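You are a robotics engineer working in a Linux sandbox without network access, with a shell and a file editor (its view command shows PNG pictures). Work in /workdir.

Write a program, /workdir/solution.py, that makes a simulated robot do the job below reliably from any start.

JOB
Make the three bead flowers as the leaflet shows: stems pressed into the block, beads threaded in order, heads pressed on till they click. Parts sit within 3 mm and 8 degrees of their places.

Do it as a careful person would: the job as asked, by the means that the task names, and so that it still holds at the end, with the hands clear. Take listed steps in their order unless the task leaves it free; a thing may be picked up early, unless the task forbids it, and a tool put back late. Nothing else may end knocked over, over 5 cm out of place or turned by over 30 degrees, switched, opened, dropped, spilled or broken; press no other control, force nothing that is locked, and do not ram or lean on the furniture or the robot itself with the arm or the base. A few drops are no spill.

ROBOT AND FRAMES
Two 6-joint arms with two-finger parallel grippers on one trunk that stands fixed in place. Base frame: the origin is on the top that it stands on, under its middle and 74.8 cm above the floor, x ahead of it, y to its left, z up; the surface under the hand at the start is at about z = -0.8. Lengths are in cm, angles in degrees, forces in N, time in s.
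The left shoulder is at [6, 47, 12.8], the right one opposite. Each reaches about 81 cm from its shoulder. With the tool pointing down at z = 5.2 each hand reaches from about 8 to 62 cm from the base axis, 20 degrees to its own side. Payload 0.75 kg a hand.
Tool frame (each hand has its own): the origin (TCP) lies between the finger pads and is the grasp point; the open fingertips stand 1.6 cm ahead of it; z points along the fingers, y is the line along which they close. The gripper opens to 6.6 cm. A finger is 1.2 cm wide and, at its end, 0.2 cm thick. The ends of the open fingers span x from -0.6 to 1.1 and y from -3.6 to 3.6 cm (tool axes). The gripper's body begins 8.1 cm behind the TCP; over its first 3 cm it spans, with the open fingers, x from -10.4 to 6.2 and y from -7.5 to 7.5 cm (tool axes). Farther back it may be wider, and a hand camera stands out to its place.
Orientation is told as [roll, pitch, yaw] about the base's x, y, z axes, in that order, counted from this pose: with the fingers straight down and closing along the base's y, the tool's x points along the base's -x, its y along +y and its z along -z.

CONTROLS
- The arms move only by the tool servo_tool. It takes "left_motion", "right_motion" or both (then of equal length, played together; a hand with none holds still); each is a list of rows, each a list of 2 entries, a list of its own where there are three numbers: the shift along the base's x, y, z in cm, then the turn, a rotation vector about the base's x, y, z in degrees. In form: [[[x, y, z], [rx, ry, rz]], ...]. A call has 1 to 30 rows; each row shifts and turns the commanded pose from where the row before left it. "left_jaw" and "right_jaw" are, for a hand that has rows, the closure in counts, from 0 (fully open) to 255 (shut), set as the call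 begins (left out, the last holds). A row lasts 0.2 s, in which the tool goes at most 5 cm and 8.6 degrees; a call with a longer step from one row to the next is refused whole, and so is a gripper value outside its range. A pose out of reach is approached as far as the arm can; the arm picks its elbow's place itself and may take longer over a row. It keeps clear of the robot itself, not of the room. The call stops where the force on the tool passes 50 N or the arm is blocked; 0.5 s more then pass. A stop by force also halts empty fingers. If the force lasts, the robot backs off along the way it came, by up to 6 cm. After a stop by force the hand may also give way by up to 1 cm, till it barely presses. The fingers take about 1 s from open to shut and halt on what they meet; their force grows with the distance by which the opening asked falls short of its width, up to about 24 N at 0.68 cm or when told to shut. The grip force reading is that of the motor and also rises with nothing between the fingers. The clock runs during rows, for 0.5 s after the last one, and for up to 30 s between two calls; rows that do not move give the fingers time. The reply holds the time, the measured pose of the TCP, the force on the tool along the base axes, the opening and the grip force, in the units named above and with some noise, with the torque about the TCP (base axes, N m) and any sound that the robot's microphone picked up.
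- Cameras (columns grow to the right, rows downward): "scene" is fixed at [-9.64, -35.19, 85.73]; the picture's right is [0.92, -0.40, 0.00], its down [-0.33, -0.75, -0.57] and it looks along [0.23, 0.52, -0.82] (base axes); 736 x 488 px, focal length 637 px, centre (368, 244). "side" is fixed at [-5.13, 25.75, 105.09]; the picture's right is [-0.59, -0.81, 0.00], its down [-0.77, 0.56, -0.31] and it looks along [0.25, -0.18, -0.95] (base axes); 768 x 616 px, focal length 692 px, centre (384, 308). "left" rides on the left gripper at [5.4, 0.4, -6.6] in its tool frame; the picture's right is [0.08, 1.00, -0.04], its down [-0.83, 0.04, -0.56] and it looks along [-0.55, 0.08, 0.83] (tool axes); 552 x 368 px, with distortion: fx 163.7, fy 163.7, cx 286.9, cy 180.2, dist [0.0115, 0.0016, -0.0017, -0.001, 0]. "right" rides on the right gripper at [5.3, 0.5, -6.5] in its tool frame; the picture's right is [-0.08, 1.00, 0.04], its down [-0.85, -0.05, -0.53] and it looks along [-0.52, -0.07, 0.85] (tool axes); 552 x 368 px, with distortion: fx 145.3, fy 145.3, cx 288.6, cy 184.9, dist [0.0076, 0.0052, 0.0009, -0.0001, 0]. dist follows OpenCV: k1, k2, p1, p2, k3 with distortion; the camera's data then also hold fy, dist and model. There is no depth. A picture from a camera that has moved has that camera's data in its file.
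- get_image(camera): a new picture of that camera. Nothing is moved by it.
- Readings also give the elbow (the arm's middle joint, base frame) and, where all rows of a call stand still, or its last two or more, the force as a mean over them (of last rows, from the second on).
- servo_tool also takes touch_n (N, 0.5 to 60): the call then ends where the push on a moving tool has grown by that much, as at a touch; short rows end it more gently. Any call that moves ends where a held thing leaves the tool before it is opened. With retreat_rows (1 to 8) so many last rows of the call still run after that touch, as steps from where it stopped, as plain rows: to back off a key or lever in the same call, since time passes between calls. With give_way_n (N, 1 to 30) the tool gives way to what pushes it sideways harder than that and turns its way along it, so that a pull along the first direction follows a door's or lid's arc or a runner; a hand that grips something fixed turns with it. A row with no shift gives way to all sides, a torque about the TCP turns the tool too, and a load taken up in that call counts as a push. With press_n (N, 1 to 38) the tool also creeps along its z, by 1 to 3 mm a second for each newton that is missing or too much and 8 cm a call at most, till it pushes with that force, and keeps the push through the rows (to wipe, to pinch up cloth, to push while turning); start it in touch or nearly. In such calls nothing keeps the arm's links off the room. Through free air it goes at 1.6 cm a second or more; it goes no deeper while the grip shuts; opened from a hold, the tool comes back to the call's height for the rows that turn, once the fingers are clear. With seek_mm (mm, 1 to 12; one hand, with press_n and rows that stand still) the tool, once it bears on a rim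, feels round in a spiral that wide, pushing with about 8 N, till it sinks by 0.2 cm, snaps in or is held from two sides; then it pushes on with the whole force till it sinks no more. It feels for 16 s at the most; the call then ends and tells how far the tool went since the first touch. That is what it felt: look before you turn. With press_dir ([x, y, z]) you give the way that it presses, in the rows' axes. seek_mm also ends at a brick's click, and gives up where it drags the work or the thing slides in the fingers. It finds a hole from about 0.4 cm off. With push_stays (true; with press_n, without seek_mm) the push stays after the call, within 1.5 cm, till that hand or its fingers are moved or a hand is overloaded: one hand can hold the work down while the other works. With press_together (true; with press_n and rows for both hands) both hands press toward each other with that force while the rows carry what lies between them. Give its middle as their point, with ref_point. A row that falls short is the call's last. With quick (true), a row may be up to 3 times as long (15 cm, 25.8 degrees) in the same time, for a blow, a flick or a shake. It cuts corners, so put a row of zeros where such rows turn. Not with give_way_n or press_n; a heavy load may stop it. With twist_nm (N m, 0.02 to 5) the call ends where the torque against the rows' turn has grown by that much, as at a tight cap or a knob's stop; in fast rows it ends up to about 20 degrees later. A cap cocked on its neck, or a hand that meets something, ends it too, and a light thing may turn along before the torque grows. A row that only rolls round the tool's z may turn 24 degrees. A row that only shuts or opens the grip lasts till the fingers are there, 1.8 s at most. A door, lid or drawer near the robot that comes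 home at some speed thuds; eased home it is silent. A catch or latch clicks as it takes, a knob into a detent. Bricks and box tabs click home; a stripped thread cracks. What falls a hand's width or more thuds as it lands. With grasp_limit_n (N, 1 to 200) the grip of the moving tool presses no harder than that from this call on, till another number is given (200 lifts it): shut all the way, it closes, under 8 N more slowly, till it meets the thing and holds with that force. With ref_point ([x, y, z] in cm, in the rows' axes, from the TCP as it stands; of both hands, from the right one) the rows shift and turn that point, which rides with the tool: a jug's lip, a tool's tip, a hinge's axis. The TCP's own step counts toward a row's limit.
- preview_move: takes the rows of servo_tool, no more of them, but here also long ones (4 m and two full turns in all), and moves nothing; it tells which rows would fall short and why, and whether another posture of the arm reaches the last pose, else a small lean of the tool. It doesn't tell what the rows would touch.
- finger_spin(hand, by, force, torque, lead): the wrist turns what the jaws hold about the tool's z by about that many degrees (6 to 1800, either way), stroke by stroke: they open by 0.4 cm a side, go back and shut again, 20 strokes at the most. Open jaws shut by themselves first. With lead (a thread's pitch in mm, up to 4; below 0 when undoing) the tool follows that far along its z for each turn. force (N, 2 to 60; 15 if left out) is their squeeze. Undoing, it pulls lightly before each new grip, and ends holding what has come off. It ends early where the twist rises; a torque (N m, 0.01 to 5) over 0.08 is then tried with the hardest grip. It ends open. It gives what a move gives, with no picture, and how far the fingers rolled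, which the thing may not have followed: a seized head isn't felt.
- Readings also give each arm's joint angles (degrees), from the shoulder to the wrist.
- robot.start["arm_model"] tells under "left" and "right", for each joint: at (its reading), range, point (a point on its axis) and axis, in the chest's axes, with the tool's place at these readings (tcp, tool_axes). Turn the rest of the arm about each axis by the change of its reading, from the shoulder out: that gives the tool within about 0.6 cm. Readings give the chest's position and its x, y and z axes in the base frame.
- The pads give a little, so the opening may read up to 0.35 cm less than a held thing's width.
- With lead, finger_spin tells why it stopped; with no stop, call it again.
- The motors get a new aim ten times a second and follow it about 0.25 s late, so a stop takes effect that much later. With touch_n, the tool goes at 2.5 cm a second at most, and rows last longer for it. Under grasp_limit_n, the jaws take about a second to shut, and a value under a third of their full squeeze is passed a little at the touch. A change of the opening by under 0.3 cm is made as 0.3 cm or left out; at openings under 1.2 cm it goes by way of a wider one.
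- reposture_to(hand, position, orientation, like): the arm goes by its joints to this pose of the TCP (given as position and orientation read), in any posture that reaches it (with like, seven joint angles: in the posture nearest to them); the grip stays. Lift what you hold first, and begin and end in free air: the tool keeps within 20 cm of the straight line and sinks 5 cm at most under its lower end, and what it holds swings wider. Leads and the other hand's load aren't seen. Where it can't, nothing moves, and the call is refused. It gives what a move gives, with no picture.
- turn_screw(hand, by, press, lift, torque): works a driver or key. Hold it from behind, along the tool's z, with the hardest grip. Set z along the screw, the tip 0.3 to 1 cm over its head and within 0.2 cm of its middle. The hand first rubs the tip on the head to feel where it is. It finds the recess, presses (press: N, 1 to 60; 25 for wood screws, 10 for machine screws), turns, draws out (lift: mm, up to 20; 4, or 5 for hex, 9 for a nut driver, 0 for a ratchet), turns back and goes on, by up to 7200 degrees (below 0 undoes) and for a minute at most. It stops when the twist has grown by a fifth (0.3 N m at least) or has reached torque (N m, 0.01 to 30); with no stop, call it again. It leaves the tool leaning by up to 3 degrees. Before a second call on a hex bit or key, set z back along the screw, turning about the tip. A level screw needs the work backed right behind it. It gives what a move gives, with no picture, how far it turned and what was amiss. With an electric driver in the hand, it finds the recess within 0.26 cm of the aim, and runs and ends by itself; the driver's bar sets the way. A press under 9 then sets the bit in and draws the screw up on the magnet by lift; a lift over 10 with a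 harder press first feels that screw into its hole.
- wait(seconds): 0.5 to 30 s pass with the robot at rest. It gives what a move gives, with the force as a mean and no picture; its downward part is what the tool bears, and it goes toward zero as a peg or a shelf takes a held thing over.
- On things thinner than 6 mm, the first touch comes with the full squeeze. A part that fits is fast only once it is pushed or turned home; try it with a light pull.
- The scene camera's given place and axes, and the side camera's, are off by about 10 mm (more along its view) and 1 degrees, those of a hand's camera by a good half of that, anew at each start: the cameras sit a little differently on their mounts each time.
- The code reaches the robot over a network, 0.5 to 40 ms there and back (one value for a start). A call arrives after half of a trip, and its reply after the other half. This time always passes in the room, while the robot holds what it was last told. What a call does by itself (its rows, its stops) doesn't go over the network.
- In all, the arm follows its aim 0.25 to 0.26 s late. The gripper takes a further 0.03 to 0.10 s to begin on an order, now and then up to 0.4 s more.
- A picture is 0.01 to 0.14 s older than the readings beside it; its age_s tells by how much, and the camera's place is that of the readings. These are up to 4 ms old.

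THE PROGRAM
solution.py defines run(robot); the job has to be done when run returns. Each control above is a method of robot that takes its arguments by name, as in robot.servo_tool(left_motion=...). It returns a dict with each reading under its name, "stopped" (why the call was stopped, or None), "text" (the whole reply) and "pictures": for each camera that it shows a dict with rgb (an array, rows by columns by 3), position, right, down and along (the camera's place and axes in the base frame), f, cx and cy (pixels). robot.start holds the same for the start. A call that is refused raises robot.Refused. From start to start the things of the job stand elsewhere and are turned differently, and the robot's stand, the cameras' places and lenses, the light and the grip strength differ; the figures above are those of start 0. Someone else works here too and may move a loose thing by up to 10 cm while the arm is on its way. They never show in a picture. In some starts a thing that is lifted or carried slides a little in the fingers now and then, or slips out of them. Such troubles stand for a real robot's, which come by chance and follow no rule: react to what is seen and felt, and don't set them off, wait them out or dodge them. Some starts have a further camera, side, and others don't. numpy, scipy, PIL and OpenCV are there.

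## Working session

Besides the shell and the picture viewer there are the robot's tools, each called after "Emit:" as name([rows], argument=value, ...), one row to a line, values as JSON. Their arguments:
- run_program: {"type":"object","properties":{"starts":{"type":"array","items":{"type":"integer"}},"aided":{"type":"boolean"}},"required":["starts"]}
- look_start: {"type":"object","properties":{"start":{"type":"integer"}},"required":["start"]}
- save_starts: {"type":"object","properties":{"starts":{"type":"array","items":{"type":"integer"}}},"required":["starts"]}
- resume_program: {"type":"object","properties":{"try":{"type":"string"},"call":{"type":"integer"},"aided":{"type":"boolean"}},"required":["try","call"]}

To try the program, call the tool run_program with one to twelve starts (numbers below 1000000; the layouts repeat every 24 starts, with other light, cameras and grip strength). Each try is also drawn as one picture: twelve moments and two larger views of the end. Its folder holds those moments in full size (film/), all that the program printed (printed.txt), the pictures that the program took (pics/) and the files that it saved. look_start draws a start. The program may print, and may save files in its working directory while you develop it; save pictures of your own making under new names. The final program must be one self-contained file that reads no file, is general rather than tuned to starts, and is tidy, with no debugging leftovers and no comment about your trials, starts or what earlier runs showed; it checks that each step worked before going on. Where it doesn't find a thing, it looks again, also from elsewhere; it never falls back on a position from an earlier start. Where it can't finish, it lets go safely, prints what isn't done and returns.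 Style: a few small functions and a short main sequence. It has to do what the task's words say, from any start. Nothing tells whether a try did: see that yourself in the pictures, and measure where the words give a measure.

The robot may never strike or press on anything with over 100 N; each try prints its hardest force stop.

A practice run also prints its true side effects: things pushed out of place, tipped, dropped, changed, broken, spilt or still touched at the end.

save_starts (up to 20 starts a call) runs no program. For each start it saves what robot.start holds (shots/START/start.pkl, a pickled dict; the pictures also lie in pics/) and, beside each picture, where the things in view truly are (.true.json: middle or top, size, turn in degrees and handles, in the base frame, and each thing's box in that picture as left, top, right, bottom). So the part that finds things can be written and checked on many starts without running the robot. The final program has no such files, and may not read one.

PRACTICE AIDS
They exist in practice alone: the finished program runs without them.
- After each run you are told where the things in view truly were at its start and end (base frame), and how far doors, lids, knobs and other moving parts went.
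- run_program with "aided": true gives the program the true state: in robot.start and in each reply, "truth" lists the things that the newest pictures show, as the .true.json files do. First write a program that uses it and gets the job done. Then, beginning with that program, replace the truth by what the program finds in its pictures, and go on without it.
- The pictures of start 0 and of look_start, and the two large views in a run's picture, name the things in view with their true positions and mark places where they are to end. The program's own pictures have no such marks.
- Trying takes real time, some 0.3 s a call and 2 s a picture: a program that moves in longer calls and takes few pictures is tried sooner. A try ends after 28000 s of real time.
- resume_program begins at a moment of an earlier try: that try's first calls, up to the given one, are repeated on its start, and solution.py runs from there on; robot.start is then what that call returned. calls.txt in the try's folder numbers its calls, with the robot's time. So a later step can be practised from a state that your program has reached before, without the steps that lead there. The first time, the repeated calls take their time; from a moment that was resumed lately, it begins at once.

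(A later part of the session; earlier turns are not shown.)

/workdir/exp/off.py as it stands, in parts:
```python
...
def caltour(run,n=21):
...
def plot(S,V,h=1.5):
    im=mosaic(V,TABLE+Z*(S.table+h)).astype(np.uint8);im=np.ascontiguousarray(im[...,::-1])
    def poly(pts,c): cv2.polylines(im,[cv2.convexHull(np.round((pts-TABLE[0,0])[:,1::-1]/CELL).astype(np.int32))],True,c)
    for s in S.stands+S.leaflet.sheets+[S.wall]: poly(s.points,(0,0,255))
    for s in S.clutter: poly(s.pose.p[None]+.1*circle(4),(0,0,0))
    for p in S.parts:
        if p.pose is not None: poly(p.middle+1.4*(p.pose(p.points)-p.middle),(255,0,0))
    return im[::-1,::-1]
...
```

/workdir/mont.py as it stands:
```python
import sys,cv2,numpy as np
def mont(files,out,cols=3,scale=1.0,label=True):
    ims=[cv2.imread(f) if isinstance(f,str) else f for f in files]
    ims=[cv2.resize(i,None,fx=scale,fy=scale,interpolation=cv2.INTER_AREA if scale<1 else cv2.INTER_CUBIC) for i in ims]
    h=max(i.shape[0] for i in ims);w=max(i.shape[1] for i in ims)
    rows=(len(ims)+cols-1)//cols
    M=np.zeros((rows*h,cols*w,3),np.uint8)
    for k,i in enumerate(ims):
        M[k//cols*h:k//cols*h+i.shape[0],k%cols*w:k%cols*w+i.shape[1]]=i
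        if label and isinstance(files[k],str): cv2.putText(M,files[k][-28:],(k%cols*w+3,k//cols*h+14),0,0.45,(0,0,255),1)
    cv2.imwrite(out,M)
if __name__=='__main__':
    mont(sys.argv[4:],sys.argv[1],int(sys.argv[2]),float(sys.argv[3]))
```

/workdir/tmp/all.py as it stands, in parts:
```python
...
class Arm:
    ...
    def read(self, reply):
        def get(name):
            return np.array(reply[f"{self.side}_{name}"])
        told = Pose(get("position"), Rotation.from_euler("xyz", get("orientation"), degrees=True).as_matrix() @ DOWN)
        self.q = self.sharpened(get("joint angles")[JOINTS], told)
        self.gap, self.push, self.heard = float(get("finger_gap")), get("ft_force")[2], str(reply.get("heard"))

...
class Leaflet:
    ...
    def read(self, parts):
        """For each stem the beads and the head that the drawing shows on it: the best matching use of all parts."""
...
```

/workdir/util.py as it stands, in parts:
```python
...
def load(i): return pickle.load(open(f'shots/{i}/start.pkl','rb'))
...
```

```bash
cd /workdir && cat src/f_scene.py exp/dev.py exp/off.py exp/x.py mkx.sh tmp/s.py
```

```text
# ---------------------------------------------------------------- the scene

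RACK = np.array([20.5, 6.5, 3.0])
USUAL_TABLE, SURE = -0.5, 0.4   # SURE is the share of an outline that must show


@dataclass(eq=False)
class Flower:
    parts: list          # stem, beads, head
    foot: Pose = None    # the middle of its ring on the block
    done: int = 0

    def seat(self, index):
        """How far above the ring the foot of one of its parts belongs."""
        stem = self.parts[0]
        scale = stem.height / STEMS[stem.colour][0]
        return {"stem": -STEM_DEPTH * scale, "head": stem.height - (STEM_DEPTH + HEAD_DEPTH) * scale,
                "bead": sum(part.height for part in self.parts[1:index])}[self.parts[index].sort]

    def stand(self, foot):
        self.foot = foot
        for index, part in enumerate(self.parts[:self.done]):
            part.pose = foot * Pose(Z * self.seat(index), turn(Z * heading((foot.inv * part.pose).R[:, 0])))


def find_block(views):
    """The pose of the block's top, with x from the yellow ring to the orange one, and the scale of the kit."""
    image = mosaic(views, TABLE + Z * (USUAL_TABLE + BLOCK[2]), sharpness=3)
    yellow, green, orange = (spot(image, 1.8, colour) + 0.02 for colour in STEMS)
    ways, found = RING_SPACING * circle(120), []
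    for place, score in peaks(green, 8):
        scores = score * value_at(yellow, place - ways) * value_at(orange, place + ways)
        found.append((scores.max(), Pose(place + Z * (USUAL_TABLE + BLOCK[2]), turn(Z * 3.0 * scores.argmax()))))
    guess = max(found, key=lambda item: item[0])[1]

    def model(x, _):
        top = Pose(guess.p + x[:3], turn(Z * x[3]) @ guess.R * (1 + x[4]))
        return [(top * Pose(X * RING_SPACING * (i - 1)), piece) for i, colour in enumerate(STEMS) for piece in ring(colour, 1)]
    x, counts = fit(nearest_views(views, guess.p, 8), model, [1, 1, 0.6, 5, 0.06], 1.0)
    if share(counts) < 0.3:
        raise Failed("the block was not found")
    return Pose(guess.p + x[:3], turn(Z * x[3]) @ guess.R), 1 + x[4]


class Scene:
    """What is known of the things on the table."""

    def __init__(self, views, points):
        self.leaflet = Leaflet(views, points)
        self.block, self.scale = find_block(views)
        self.table = self.block.p[2] - BLOCK[2] * self.scale
        self.flowers = [Flower([part.scaled(self.scale) for part in parts]) for parts in self.leaflet.read(kit(1))]
        self.rack = []
        self.survey(views)
        self.wall = self.find_wall(mosaic(views, TABLE + Z * self.table))
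        self.clutter = self.find_clutter(mosaic(views, TABLE + Z * (self.table + 1.5)))

    @property
    def parts(self):
        return [part for flower in self.flowers for part in flower.parts]

    @property
    def loose(self):
        return [part for flower in self.flowers for part in flower.parts[flower.done:]]

    @property
    def stands(self):
        half = BLOCK * self.scale / 2
        return [Solid(self.block + -half * Z, half, 2)] + self.rack

    def ground(self, places):
        """The places on the table, the block or the rack under some points."""
        height = np.full(places.shape[:-1], self.table)
        for stand in self.stands:
            height[stand.distance(flat(places) + stand.pose.p * Z) < 0] = stand.pose.p[2] + stand.half[2]
        return flat(places) + height[..., None] * Z

    def survey(self, views):
        """Finds the block and all loose parts in views from above."""
        for view, sheet in itertools.product(views, self.leaflet.sheets):
            view.hide(sheet.pose(lattice(np.linspace(-1, 1, 9), np.linspace(-0.7, 1, 9), [1]) * sheet.half))
        self.block = find_block(views)[0]
        for index, flower in enumerate(self.flowers):
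            flower.stand(self.block * Pose(X * RING_SPACING * self.scale * (index - 1)))
        for part in self.loose:
            part.pose = None
        for stem in sorted((part for part in self.loose if part.sort == "stem"), key=lambda part: -part.height):
            self.choose(stem, views, self.stem_map(stem, views), None, True)
        self.rack = self.rack or [self.find_rack()]
        hands = [[view for view in views if view.arm is arm] for arm in dict.fromkeys(view.arm for view in views)]
        closeness = [np.clip(1.8 - np.min([norm(flat(TABLE - view.pose.p)) for view in own], 0) / 35, 0, 1) for own in hands]
        for level, usual in itertools.product((self.table, self.block.p[2]), (True, False)):
            missing = [part for part in self.loose if part.pose is None and part.sort != "stem"]
            layers = [{height: mosaic(own, TABLE + Z * (level + height), sharpness=4) for height in (1.1, 2.0, 2.6)}
                      for own in hands if missing]
            for part in sorted(missing, key=lambda part: (part.sort == "bead", part.colour == "white", -part.radius)):
                scores = np.max([part_map(part, images, usual) * close for images, close in zip(layers, closeness)], 0)
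                self.choose(part, views, scores, level, usual)

    def stem_map(self, stem, views):
        """How well a thin upright line of the stem's colour and length shows at each place."""
        lines = [cv2.morphologyEx(likeness(view.colours, stem.colour), cv2.MORPH_TOPHAT, np.ones((13, 13))) for view in views]
        lines = [cv2.merge([cv2.dilate(line, np.ones((3, 3)))] * 2) for line in lines]
        layers = [mosaic(views, TABLE + Z * (self.table + height), sharpness=1, images=lines)[..., 0]
                  for height in np.linspace(RACK[2] + 0.6, stem.height, 4)]
        return np.mean(np.sqrt(layers), 0) ** 2

    def choose(self, part, views, scores, level, usual):
        """Tries a part's outline on the highest free peaks of a map, and puts the part where both agree best."""
        taken = [other.solid for other in self.parts if other.pose is not None] + self.leaflet.sheets
        places = [(self.ground(place), score) for place, score in peaks(scores, 30)]
        places = [(place, score) for place, score in places
                  if all(solid.distance(place + Z) > 0.4 for solid in taken) and (level is None or abs(place[2] - level) < 1)]
        found = [(*self.match(part, views, place, usual), score) for place, score in places[:5] if score > 0.45 * places[0][1]]
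        pose, shown, score = max(found, key=lambda item: item[1] ** 2 * item[2], default=(None, 0, 0))
        if len(found) > 1 or shown < 0.6 or score < 0.5: say("  ", part, np.array([(*f[0].p[:2], *f[1:]) for f in found]).round(2).tolist())  #DEV
        if shown > (SURE if usual else SURE + 0.2) and score > 0.15:
            part.pose = pose

    def match(self, part, views, place, usual):
        """The best fitting pose of a part near a place, among those it usually has or those that a fall gives."""
        views = nearest_views(views, place + Z * min(part.height, 7))
        if part.sort == "stem":
            guesses = [part.resting(flat(place) + Z * (self.table + 0.6), 0, 0)]
        elif usual != (part.colour == "red"):
            guesses = [part.resting(place, 0, yaw) for yaw in (np.arange(3) * 120 / part.sides if part.sides else [0])]
        else:
            guesses = [part.resting(place, 78 if part.sort == "head" else 90, yaw) for yaw in np.arange(0, 360, 45.0)]
        found = [measure(views, guess, 0.8, lean=3 if part.sort == "stem" else 0.5) for guess in guesses]
        pose, counts = max(found, key=lambda item: certainty(part, item[1]))
        return pose, certainty(part, counts)

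    def find_rack(self):
        stems = [flower.parts[0] for flower in self.flowers]
        if any(stem.pose is None for stem in stems):
            raise Failed("not all stems were found")
        a, b = max(itertools.combinations([stem.pose(Z) for stem in stems], 2), key=lambda pair: norm(pair[0] - pair[1]))
        half = RACK * self.scale / 2
        return Solid(Pose(flat(a + b) / 2 + Z * (self.table + half[2]), turn(Z * heading(b - a))), half)

    def find_wall(self, image):
        """The wall on the left, which runs square to the leaflet along the edge of the wooden table."""
        frame = Pose(Z * 0.0, turn(Z * heading(-self.leaflet.pose.R[:, 0])))
        things = np.concatenate([thing.points for thing in self.rack + [p.solid for p in self.parts if p.pose is not None]])
        lines = frame.inv(things)[:, 0].max() + np.arange(-1, 14, CELL)
        wood = value_at(likeness(image, "wood"), frame(lattice(lines, np.arange(-60, -18), [0]))).reshape(len(lines), -1)
        drop = np.percentile(wood[:-6] - wood[6:], 60, axis=1)
        edge = lines[3 + np.argmax(drop)] if drop.max() > 0.08 else lines[-1]
        say("wall", lines[4], edge, drop.max())  #DEV
        return Solid(frame * Pose(X * (edge + 21)), np.array([20, 200, 200]))

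    def find_clutter(self, image):
        """Low posts on the coloured things that are no part of the kit."""
        usual = cv2.medianBlur(image.astype(np.uint8), 45).astype(np.float32)
        coloured = norm((logs(image) - logs(usual)) @ CHROMA_AXES) > 0.17
        places = TABLE[::6, ::6][coloured[::6, ::6]] + Z * (self.table + 1.1)
        for thing in self.stands + self.leaflet.sheets + [part.solid for part in self.parts if part.pose is not None]:
            places = places[thing.distance(places) > 1.5]
        return [Solid(Pose(place), np.array([1.3, 1.3, 1.1]), 1.3) for place in places]


def part_map(part, images, upright):
    """How much each place looks like a bead or a head, in mosaics made at several heights."""
    top = images[min(images, key=lambda height: abs(height - part.height))]
    body = spot(images[1.1 if part.waist < 1.6 else 2.0], 0.95 * part.radius, part.colour)
    if not upright or part.colour == "red":
        return body
    if part.sort == "head":
        return spot(top, 0.8, "yellow") * around(likeness(top, part.colour), 1.2, 1.9)
    if part.colour == "white":
        return hole(top) * around(likeness(top, "white") * top.mean(2) / 255, 0.5, 1.0)
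    return cv2.dilate(body, np.ones((5, 5))) * hole(top) + 0.2 * body


# ---- development logging
import pickle as _pk, time as _tm, traceback as _tb
np.set_printoptions(precision=2,suppress=True,linewidth=190)
_OUT=open('out.txt','w'); LOG=[]; DEV={'n':0,'t':0,'truth':None}
def say(*a): print('[%d %.0fs]'%(DEV['n'],DEV['t']),*[('%.2f'%x if isinstance(x,float) else x) for x in a],file=_OUT,flush=True)
class Logged:
    def __init__(s,robot):
        s._r=robot; s.start=robot.start; s.Refused=robot.Refused; s._f=open('log.pkl','wb'); s._keep('start',{},robot.start)
    def _keep(s,name,k,r):
        r=dict(r); r['pictures']={c:dict(p,rgb=cv2.imencode('.png',p['rgb'])[1]) for c,p in r['pictures'].items()}
        _pk.dump((name,k,r),s._f); s._f.flush(); DEV['t']=r.get('time',DEV['t']); DEV['truth']=r.get('truth',DEV['truth']); DEV['last']=r
    def __getattr__(s,name):
        def call(**k):
            r=getattr(s._r,name)(**k); DEV['n']+=1; s._keep(name,k,r)
            odd={a:b for a,b in r.items() if b and not a.startswith(('left_','right_','chest','left joints','right joints')) and a not in('text','time','pictures','truth','taken')}
            odd=[f'{a}: {b}' for a,b in odd.items() if a!='stops so far']+[l for l in r.get('text','').split('\n') if l and ':' not in l and l!='taken']
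            if odd: say('   !!',odd)
            return r
        return call
_run=run
def run(robot):
    t=_tm.time()
    try: _run(Logged(robot))
    except BaseException: say(_tb.format_exc()); raise
    finally: say('real time',_tm.time()-t,'cpu',_tm.process_time())
import sys,time,re;sys.path.insert(0,'.')
from util import *
import os
def say(*a): print(*[('%.2f'%x if isinstance(x,float) else x) for x in a])
open('tmp/all.py','w').write(''.join(open(f).read() for f in sorted(glob.glob('src/*.py'))))
exec(compile(open('tmp/all.py').read(),'tmp/all.py','exec'))
def tourviews(run,n=21):
    L=readlog(run)
    class Rb: start=L[0][2]
    A={s:Arm(Rb,s) for s in('left','right')};V=[]
    for name,k,r in L[1:]:
        if name=='get_image':
            V.append(View(r['pictures'][k['camera']],A[k['camera']]))
            if len(V)==n: break
        else:
            for a in A.values(): a.read(r)
    return list(A.values()),V,truth(int(run.split('start')[1])%24)
def caltour(run,n=21):
    f='tmp/cal_%s.pkl'%run.split('/')[-1]
    A,V,T=tourviews(run,n)
    if not os.path.exists(f):
        M=Matches(V);calibrate(A,M);pickle.dump(([(a.offsets,a.mount.p,a.mount.R,a.balance) for a in A],M.points()),open(f,'wb'))
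    c,P=pickle.load(open(f,'rb'))
    for a,(o,p,R,b) in zip(A,c): a.offsets,a.mount,a.balance=o,Pose(p,R),b
    for v in V: v.follow_arm()
    return A,V,T,P
def facing(v,c,half=3.5,size=350,items=(),grid=False,up=Z):
    """virtual crop looking straight at c"""
    c=np.array(c,float);d=unit(c-v.pose.p);r=unit(np.cross(d,up+.01*X));u=np.cross(r,d);t=np.linspace(-half,half,size)
    im=cv2.remap(v.rgb[...,::-1].copy(),v.project(c+t[None,:,None]*r-t[:,None,None]*u).astype(np.float32),None,cv2.INTER_CUBIC);k=(size-1)/2/half
    if grid:
        for a,b in lattice(*[np.arange(-int(half),half)]*2): cv2.circle(im,(int((a+half)*k+.5),int((b+half)*k+.5)),2 if a==b==0 else 1,(255,0,0),-1)
    for i,pts,px,_ in trace(v,items):
        pose=items[i][0]
        for p,ok in zip(pose(pts)-v.pose.p,v.shows(px)):
            p=p*norm(c-v.pose.p)/(p@d);cv2.circle(im,(int((p@r+half)*k*8),int((half-p@u)*k*8)),7,(0,0,255) if ok else (255,0,0),-1,16,3)
    return im
def plot(S,V,h=1.5):
    im=mosaic(V,TABLE+Z*(S.table+h)).astype(np.uint8);im=np.ascontiguousarray(im[...,::-1])
    def poly(pts,c): cv2.polylines(im,[cv2.convexHull(np.round((pts-TABLE[0,0])[:,1::-1]/CELL).astype(np.int32))],True,c)
    for s in S.stands+S.leaflet.sheets+[S.wall]: poly(s.points,(0,0,255))
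    for s in S.clutter: poly(s.pose.p[None]+.1*circle(4),(0,0,0))
    for p in S.parts:
        if p.pose is not None: poly(p.middle+1.4*(p.pose(p.points)-p.middle),(255,0,0))
    return im[::-1,::-1]
NAMES=[None,'green bead','orange bead','pink bead','purple bead','green bead','yellow bead','orange bead','white bead','teal bead','pink bead','purple bead','green bead','yellow stem','blue head','green stem']
def check(S,T):
    E=[min([p.pose(Z*p.height/2)-t['centre'] for p in S.parts if str(p)==n and p.pose is not None] or [np.ones(3)*99],key=norm) for n,t in list(zip(NAMES,T))[1:]];m=np.median(E,0)
    return 'shift',m,'table %.2f scale %.3f'%(S.table-T[0]['foot_top_z'][0],S.scale*22/T[0]['size'][0]),[(n,e-m) for n,e in zip(NAMES[1:],E) if norm(e-m)>.55],'missing',[str(p) for p in S.parts if p.pose is None]
import time
TOURS={"left":[(40,40,26,30,15),(37,40,25,67,8),(30,39,24,113,-4),(34,34,25,100,-15),(31,22,24,62,-8),(26,12,25,0,25),(14,14,24,10,0),(36,7,24,-22,6),(22,4,24,-70,15),(16,16,24,-108,-13),(34,20,24,-76,-15),(35,38,24,-120,-3),(31,37,25,-30,0)],
"right":[(29,-23,24,99,6),(39,-13,24,41,20),(26,-2,24,79,-2),(16,-6,24,18,-8),(35,-5,24,-56,-12),(23,-12,24,-95,-2),(36,-16,24,-44,-9),(29,-37,25,20,0)]}
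def run(robot):
    L,R=Arm(robot,'left'),Arm(robot,'right')
    L.sync();R.sync()
    go=lambda A,t:A.play([A.joints_for(tool_pose(t[:3],*t[3:]))],6.6)
    go(R,TOURS['right'][-1])
    for A in L,R:
        for t in TOURS[A.side]:
            go(A,t); say(A.side,A.joints-A.goal,A.way); time.sleep(.25); robot.get_image(camera=A.side)
    robot.get_image(camera='scene')
cat src/a_arm.py exp/e_common.py exp/x.py exp/dev.py > solution.py
exec(open('exp/off.py').read())
ims=[]
if len(sys.argv)<3: say=lambda *a:None
for run in sorted(glob.glob(sys.argv[1])):
    A,V,T,P=caltour(run);t=time.time()
    try: S=Scene(V,P)
    except Failed as e: print(run,e);continue
    print(run[5:],'%.0fs'%(time.time()-t),*check(S,T));ims.append(plot(S,V));pickle.dump(S,open('tmp/scene_%s.pkl'%run[5:],'wb'))
mont(ims,'tmp/a.png',4)
```

View /workdir/start0/pics/000_scene.png

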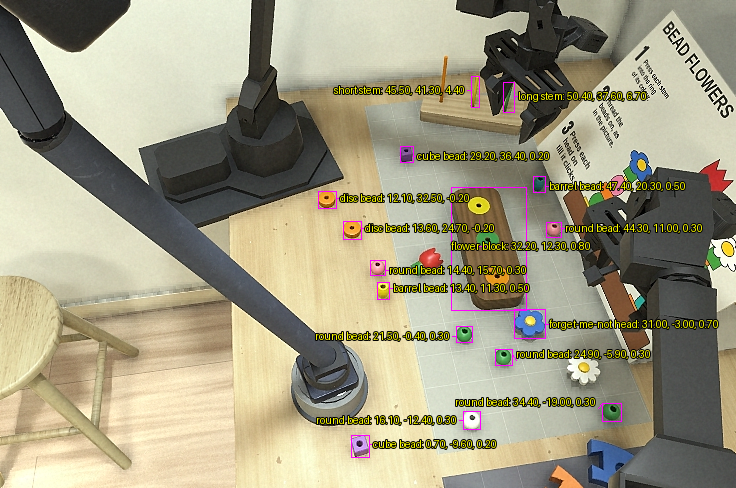

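View /workdir/start0/pics/000_side.png

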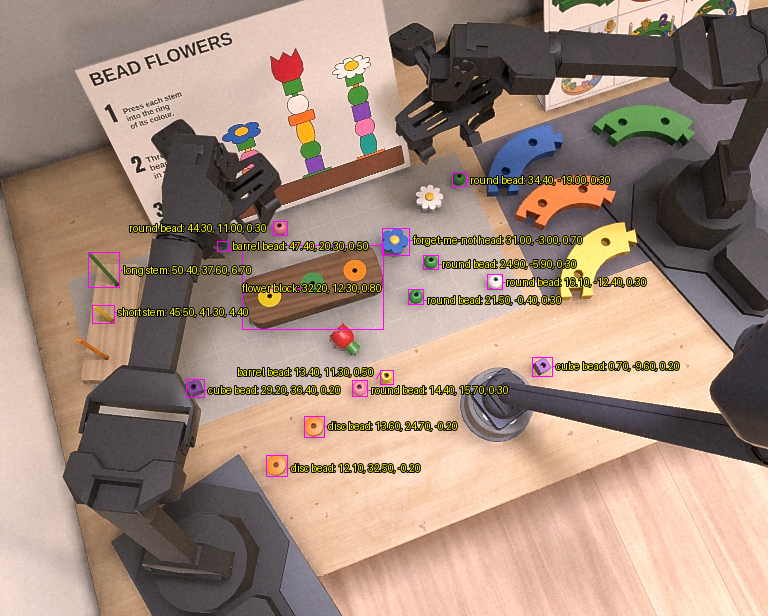

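```bash
cd /workdir && export OMP_NUM_THREADS=1 OPENBLAS_NUM_THREADS=1 && cat util.py && ls tmp | head -80 && cat > tmp/p0.py <<'E'
exec(open('exp/off.py').read())
ims=[]
for run in sorted(glob.glob('runs/022*')):
    A,V,T,P=caltour(run)
    S=pickle.load(open('tmp/scene_%s.pkl'%run[5:],'rb'))
    ims.append(plot(S,V))
print(A[0].limits,A[1].limits,A[0].shoulder)
mont(ims,'tmp/a.png',4)
E
python tmp/p0.py
```

```text
import json,pickle,glob,cv2,numpy as np
from mont import mont
def load(i): return pickle.load(open(f'shots/{i}/start.pkl','rb'))
def truth(i): return json.load(open(f'shots/{i}/pics/000_scene.true.json'))['things']
def proj(p,X):
    d=np.asarray(X,float)-p['position']; z=d@p['along']
    return np.stack([p['cx']+p['f']*(d@p['right'])/z,p['cy']+p['f']*(d@p['down'])/z],-1)
def top(p,z,res=0.2,x=(-15,80),y=(-35,85)):
    xs=np.arange(x[1],x[0],-res); ys=np.arange(y[1],y[0],-res)
    X=np.stack(list(np.meshgrid(xs,ys,indexing='ij'))+[np.full((len(xs),len(ys)),z)],-1)
    uv=proj(p,X).astype(np.float32)
    return cv2.remap(p['rgb'][...,::-1].copy(),uv[...,0],uv[...,1],cv2.INTER_LINEAR)
def readlog(run):
    if not '/' in str(run): run=sorted(glob.glob(f'runs/{run}*'))[0]
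    out=[]
    with open(run+'/log.pkl','rb') as f:
        while True:
            try: n,k,r=pickle.load(f)
            except Exception: break
            for p in r['pictures'].values(): p['rgb']=cv2.imdecode(p['rgb'],1)
            out.append((n,k,r))
    return out
np.set_printoptions(precision=2,suppress=True,linewidth=190)
12.png
a.png
all.py
b.png
cal_021_start48.pkl
cal_021_start49.pkl
cal_021_start51.pkl
cal_021_start52.pkl
cal_022_start72.pkl
cal_022_start73.pkl
cal_022_start74.pkl
cal_022_start75.pkl
cal_022_start76.pkl
cal_022_start77.pkl
cal_022_start78.pkl
cal_022_start79.pkl
cal_022_start80.pkl
cal_022_start81.pkl
cal_022_start82.pkl
cal_022_start83.pkl
col.pkl
f12.png
f2.png
fing.pkl
m.png
mos72.pkl
mos73.pkl
mos74.pkl
mos75.pkl
mos76.pkl
mos77.pkl
mos78.pkl
mos79.pkl
mos80.pkl
mos81.pkl
mos82.pkl
mos83.pkl
o.py
s.py
s.txt
scene_022_start72.pkl
scene_022_start73.pkl
scene_022_start74.pkl
scene_022_start75.pkl
scene_022_start76.pkl
scene_022_start77.pkl
scene_022_start78.pkl
scene_022_start79.pkl
scene_022_start80.pkl
scene_022_start81.pkl
scene_022_start82.pkl
scene_022_start83.pkl
t.py
t2.png
v020.pkl
[[-175.  175.]
 [-104.   70.]
 [   2.  178.]
 [-175.  175.]
 [-105.  126.]
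 [-175.  175.]] [[-175.  175.]
 [-104.   70.]
 [   2.  178.]
 [-175.  175.]
 [-105.  126.]
 [-175.  175.]] [ 6.01 47.   12.8 ]
```

View /workdir/tmp/a.png

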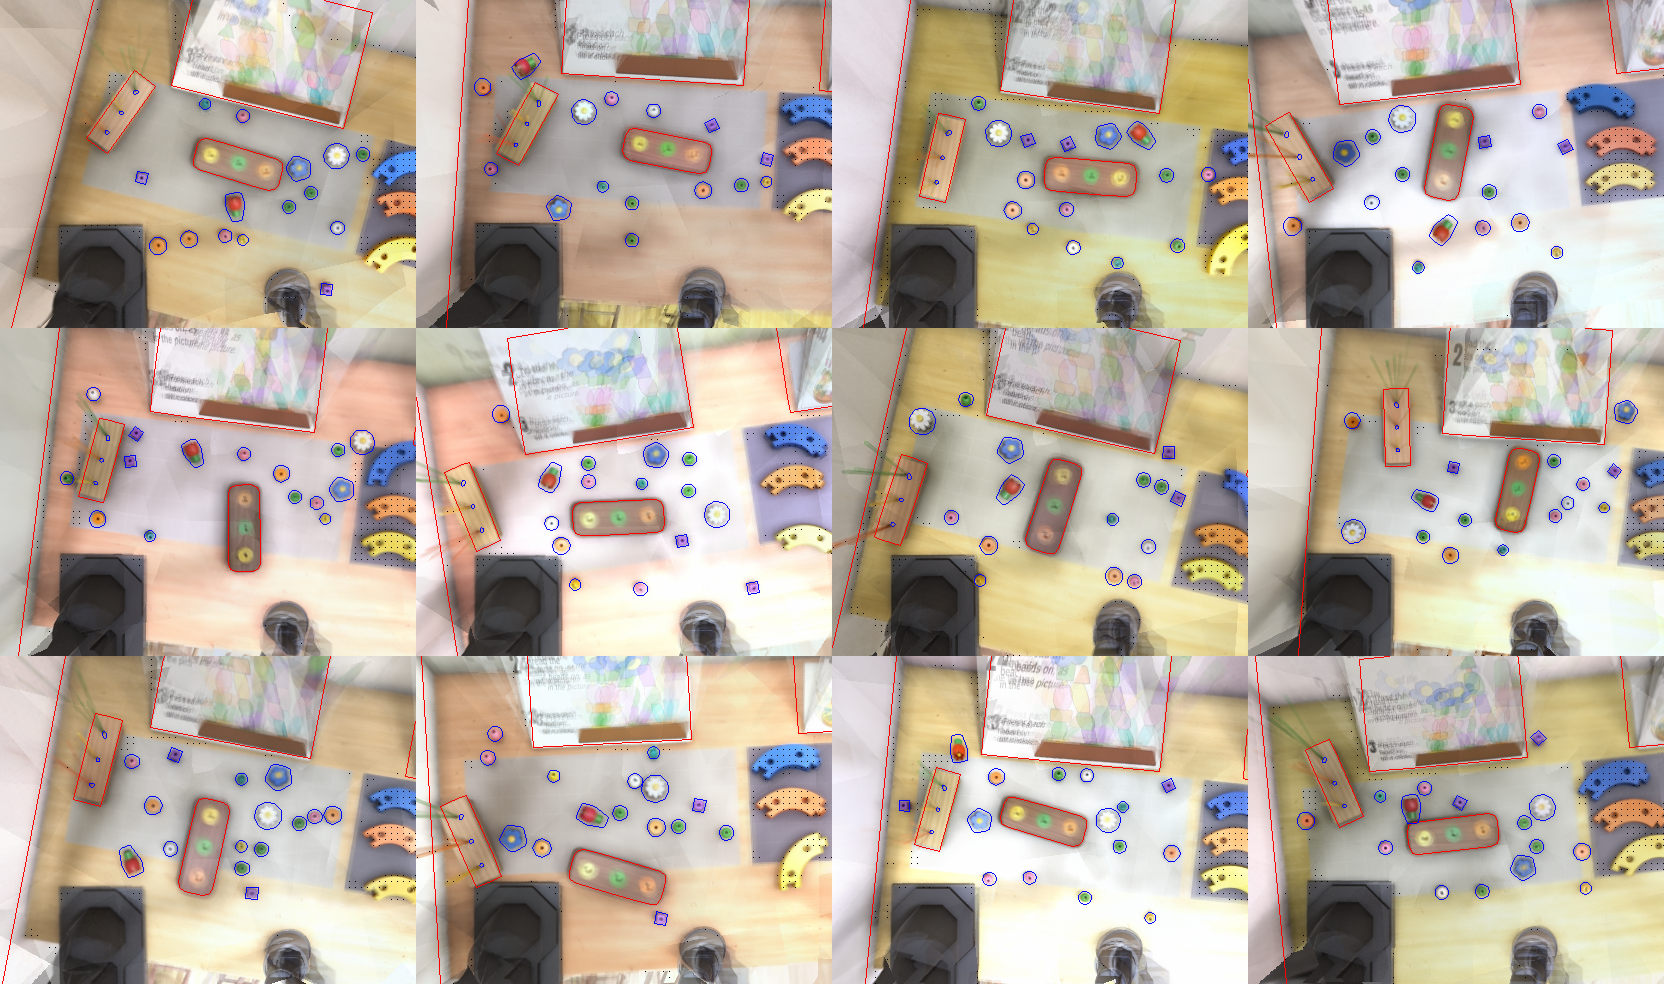

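```bash
cd /workdir && ls runs && ls runs/020_start2/ runs/020_start2/film runs/020_start2/pics | head -70; cat shots/0/pics/000_scene.true.json | head -c 1200
```

```text
003_start0
004_start12
004_start2
005_start26
005_start36
006_start2
007_start2
008_start2
009_start2
010_start2
011_start2
012_start2
013_start2
014_start2
015_start2
016_start2
017_start2
018_start2
019_start2
020_start2
021_start48
021_start49
021_start51
021_start52
022_start72
022_start73
022_start74
022_start75
022_start76
022_start77
022_start78
022_start79
022_start80
022_start81
022_start82
022_start83
runs/020_start2/:
005_right_under.png
013_left_over.png
027_left_done.png
029_left_tulip.png
031_left_tulip.png
033_left_tulip.png
035_left_tulip.png
039_left_daisy.png
041_left_daisy.png
043_left_daisy.png
045_left_daisy.png
048_left_stems.png
050_left_stems.png
052_left_stems.png
arm.pkl
calls.txt
film
film.png
log.pkl
out.txt
pics
printed.txt
solution.py

runs/020_start2/film:
00_90s.png
01_98s.png
02_98s.png
03_104s.png
04_110s.png
05_117s.png
06_117s.png
07_123s.png
08_130s.png
09_138s.png
10_138s.png
11_145s.png

runs/020_start2/pics:
111_right.json
111_right.png
120_left.json
120_left.png
136_left.json
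136_left.png
138_left.json
138_left.png
140_left.json
140_left.png
143_left.json
143_left.png
145_left.json
145_left.png
150_left.json
150_left.png
152_left.json
152_left.png
154_left.json
154_left.png
156_left.json
156_left.png
160_left.json
160_left.png
162_left.json
162_left.png
164_left.json
164_left.png
{"time_s": 0.0, "things": [{"name": "flower block", "centre": [32.2, 12.3, 0.8], "size": [22.2, 8.1, 3.2], "yaw": -107.0, "tilt": 0, "foot_top_z": [-0.8, 2.5], "box": [451, 187, 526, 310]}, {"name": "round bead", "centre": [21.5, -0.4, 0.3], "size": [2.5, 2.5, 2.1], "yaw": 167.0, "tilt": 0, "foot_top_z": [-0.8, 1.3], "box": [456, 326, 472, 342]}, {"name": "disc bead", "centre": [13.6, 24.7, -0.2], "size": [3.0, 3.0, 1.2], "yaw": -56.0, "tilt": 0, "foot_top_z": [-0.8, 0.4], "box": [343, 221, 361, 239]}, {"name": "round bead", "centre": [44.3, 11.0, 0.3], "size": [2.5, 2.5, 2.1], "yaw": 152.0, "tilt": 0, "foot_top_z": [-0.8, 1.3], "box": [546, 222, 561, 237]}, {"name": "cube bead", "centre": [0.7, -9.6, 0.2], "size": [2.0, 2.0, 2.0], "yaw": -97.0, "tilt": 0, "foot_top_z": [-0.8, 1.2], "box": [351, 435, 369, 457]}, {"name": "round bead", "centre": [24.9, -5.9, 0.3], "size": [2.5, 2.5, 2.1], "yaw": -177.0, "tilt": 0, "foot_top_z": [-0.8, 1.3], "box": [495, 349, 512, 365]}, {"name": "barrel bead", "centre": [13.4, 11.3, 0.5], "size": [2.0, 2.0, 2.6], "yaw": -71.0, "tilt": 0, "foot_top_z": [-0.8, 1.9], "box": [377, 282, 389, 299]}, {"name": "disc bead", "centre": [12.1, 32.5, -0.2], "siz
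```

```bash
cd /workdir && cat > tmp/p1.py <<'E'
from util import *
fs=['runs/020_start2/pics/111_right.png','runs/020_start2/pics/120_left.png','runs/020_start2/pics/136_left.png','runs/020_start2/pics/140_left.png','runs/020_start2/pics/145_left.png','runs/020_start2/pics/162_left.png']
import os
fs+=sorted(glob.glob('runs/016_start2/pics/*left.png'))[:3]
mont([cv2.imread(f) for f in fs],'tmp/a.png',3)
E
python tmp/p1.py; cat runs/020_start2/solution.py | sed -n '/^def run/,/^# ---- dev/p' | head -70; cat runs/020_start2/out.txt | head -50
```

```text
def run(robot):
    L,Rr=setup(robot)
    L.sync(); Rr.sync()
    top=np.array([29.3,0.15,10.0])
    mouth=np.array([.25,-.09,1.32])+at([0,0,0],0,12).R.T@(-1.5*Z)
    rep=lambda t,k=10:say(t,L.pose(mouth)-top,tr(k),L.force,tr(13)[:2],tr(0)[0],L.gap)
    L.sweep(at([26,8,24],-20,12))
    Rr.sweep(at([22,2,15],70,45)); pic(robot,'right','under')
    Rr.sweep(at([32,-42,24]))
    h=at([0,0,0],-50,12); h=h+(top-h(mouth))
    L.sweep(h+4*Z)
    glide(L,h+.4*Z,mouth); pic(robot,'left','over'); rep('over',14); say(mouth); keep(L)
    for dz in (-.1,-.5,-.9):
        L.line(h+dz*Z,.5); rep(dz,14)
        if L.force[2]>6: break
    for f in (5,8,12,16,20,25,30):
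        push(L,h+(L.pose(mouth)-top)*Z,f); rep(f,14)
        if tr(14)[1]>15: break
    push(L,h+(L.pose(mouth)-top)*Z,0,4); rep(0,14)
    L.grip(6.6); L.line(h+4*Z); pic(robot,'left','done'); rep('up',14)
    def visit(tag,poses):
        for p,y,t in poses:
            g=at(p,y,t)
            if L.joints_for(g) is None: say('no',p,y,t); continue
            L.sweep(g); pic(robot,'left',tag)
    visit('tulip',[([40,-4,16],-50,25),([40,-4,10],-50,30),([41,-3,8],-90,30),([39,-7,13],-20,30)])
    L.sweep(at([36,5,22],-50,20)); L.sweep(at([36,28,20],-30,0))
    visit('daisy',[([40,30,7],-30,0),([40,30,5],-30,0),([39,30,5],0,35),([39,29,6],40,30)])
    L.sweep(at([36,28,20],0,0))
    visit('stems',[([34,38,17],70,0),([30,38,17],30,20),([38,37,18],100,10)])
    keep(L)


# ---- development logging
def run(robot):
    t=_tm.time()
    try: _run(Logged(robot))
    except BaseException: say(_tb.format_exc()); raise
    finally: say('real time',_tm.time()-t,'cpu',_tm.process_time())
[9 104s]     miss [ 0.01 -0.13  0.67]
[10 105s]     miss [ 0.01 -0.13  0.28]
[11 106s]     miss [-0.09  0.09 -0.15]
[12 107s]     miss [-0.04  0.01  0.  ]
[13 107s] over [ 0.04 -0.01  0.4 ] ([29.4, 0.1, 11.8], 1, [10.2, 13.4]) [ 2.2 -4.4  0.8] ([29.3, 0.2, 5.3], 0) [29.8, 7.4, 1.2] 4.41
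[13 107s] [ 0.56 -0.09  2.79]
[14 107s] -0.10 [ 0.02  0.03 -0.04] ([29.4, 0.1, 11.4], 1, [9.8, 12.9]) [ 1.3 -2.9  4.5] ([29.3, 0.2, 5.3], 0) [29.8, 7.4, 1.2] 4.41
[15 108s] -0.50 [ 0.1  -0.12 -0.01] ([29.5, 0.0, 11.4], 1, [9.9, 13.0]) [ 1.7 -4.2  6. ] ([29.4, 0.1, 5.3], 1) [29.8, 7.4, 1.2] 4.41
[16 109s] -0.90 [ 0.1  -0.15 -0.06] ([29.5, -0.1, 11.4], 1, [9.8, 12.9]) [ 0.7 -2.3  7.6] ([29.4, 0.1, 5.3], 1) [29.8, 7.4, 1.2] 4.41
[17 110s] 5 [-0.17  0.23 -0.17] ([29.3, 0.3, 11.2], 2, [9.7, 12.8]) [-2.7  4.5 -1.9] ([29.3, 0.2, 5.3], 1) [29.8, 7.4, 1.2] 4.41
[18 111s] 8 [-0.25  0.26 -0.55] ([29.2, 0.4, 10.9], 2, [9.3, 12.5]) [ 1.1 -2.1  3.3] ([29.2, 0.3, 5.3], 1) [29.8, 7.5, 1.2] 4.41
[19 112s]    !! ['heard: snap']
[19 112s] 12 [-0.23  0.26 -1.12] ([29.2, 0.3, 10.3], 2, [8.7, 11.9]) [ 2.8 -4.7  7.1] ([29.2, 0.3, 5.3], 1) [29.8, 7.5, 1.2] 4.41
[20 113s] 16 [-0.2   0.13 -1.13] ([29.2, 0.2, 10.3], 1, [8.7, 11.8]) [ 0.8 -3.4 15. ] ([29.2, 0.3, 5.3], 0) [29.8, 7.5, 1.2] 4.41
[21 114s] 20 [-0.23  0.22 -1.14] ([29.2, 0.3, 10.3], 1, [8.7, 11.9]) [-0.5 -2.2 18.8] ([29.2, 0.3, 5.3], 1) [29.8, 7.5, 1.2] 4.41
[22 114s] 25 [-0.25  0.23 -1.15] ([29.2, 0.3, 10.3], 1, [8.7, 11.8]) [ 0.7 -2.3 21.5] ([29.2, 0.3, 5.3], 1) [29.8, 7.5, 1.2] 4.41
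[23 115s] 30 [-0.3   0.28 -1.14] ([29.1, 0.4, 10.3], 1, [8.7, 11.8]) [ 2.1 -5.4 27.4] ([29.2, 0.3, 5.3], 1) [29.8, 7.5, 1.2] 4.41
[24 117s] 0 [-0.08  0.05 -1.1 ] ([29.3, 0.1, 10.3], 1, [8.8, 11.9]) [ 0.6 -2.2 -3.3] ([29.4, 0.1, 5.4], 1) [29.9, 7.4, 1.3] 4.41
[27 119s] up [-0.06  0.09  3.89] ([29.5, 0.1, 10.3], 0, [8.8, 11.8]) [-0.4 -0.4 -2.8] ([29.5, 0.1, 5.3], 0) [29.9, 7.4, 1.2] 6.59
[52 145s] real time 69.60 cpu 0.83
```

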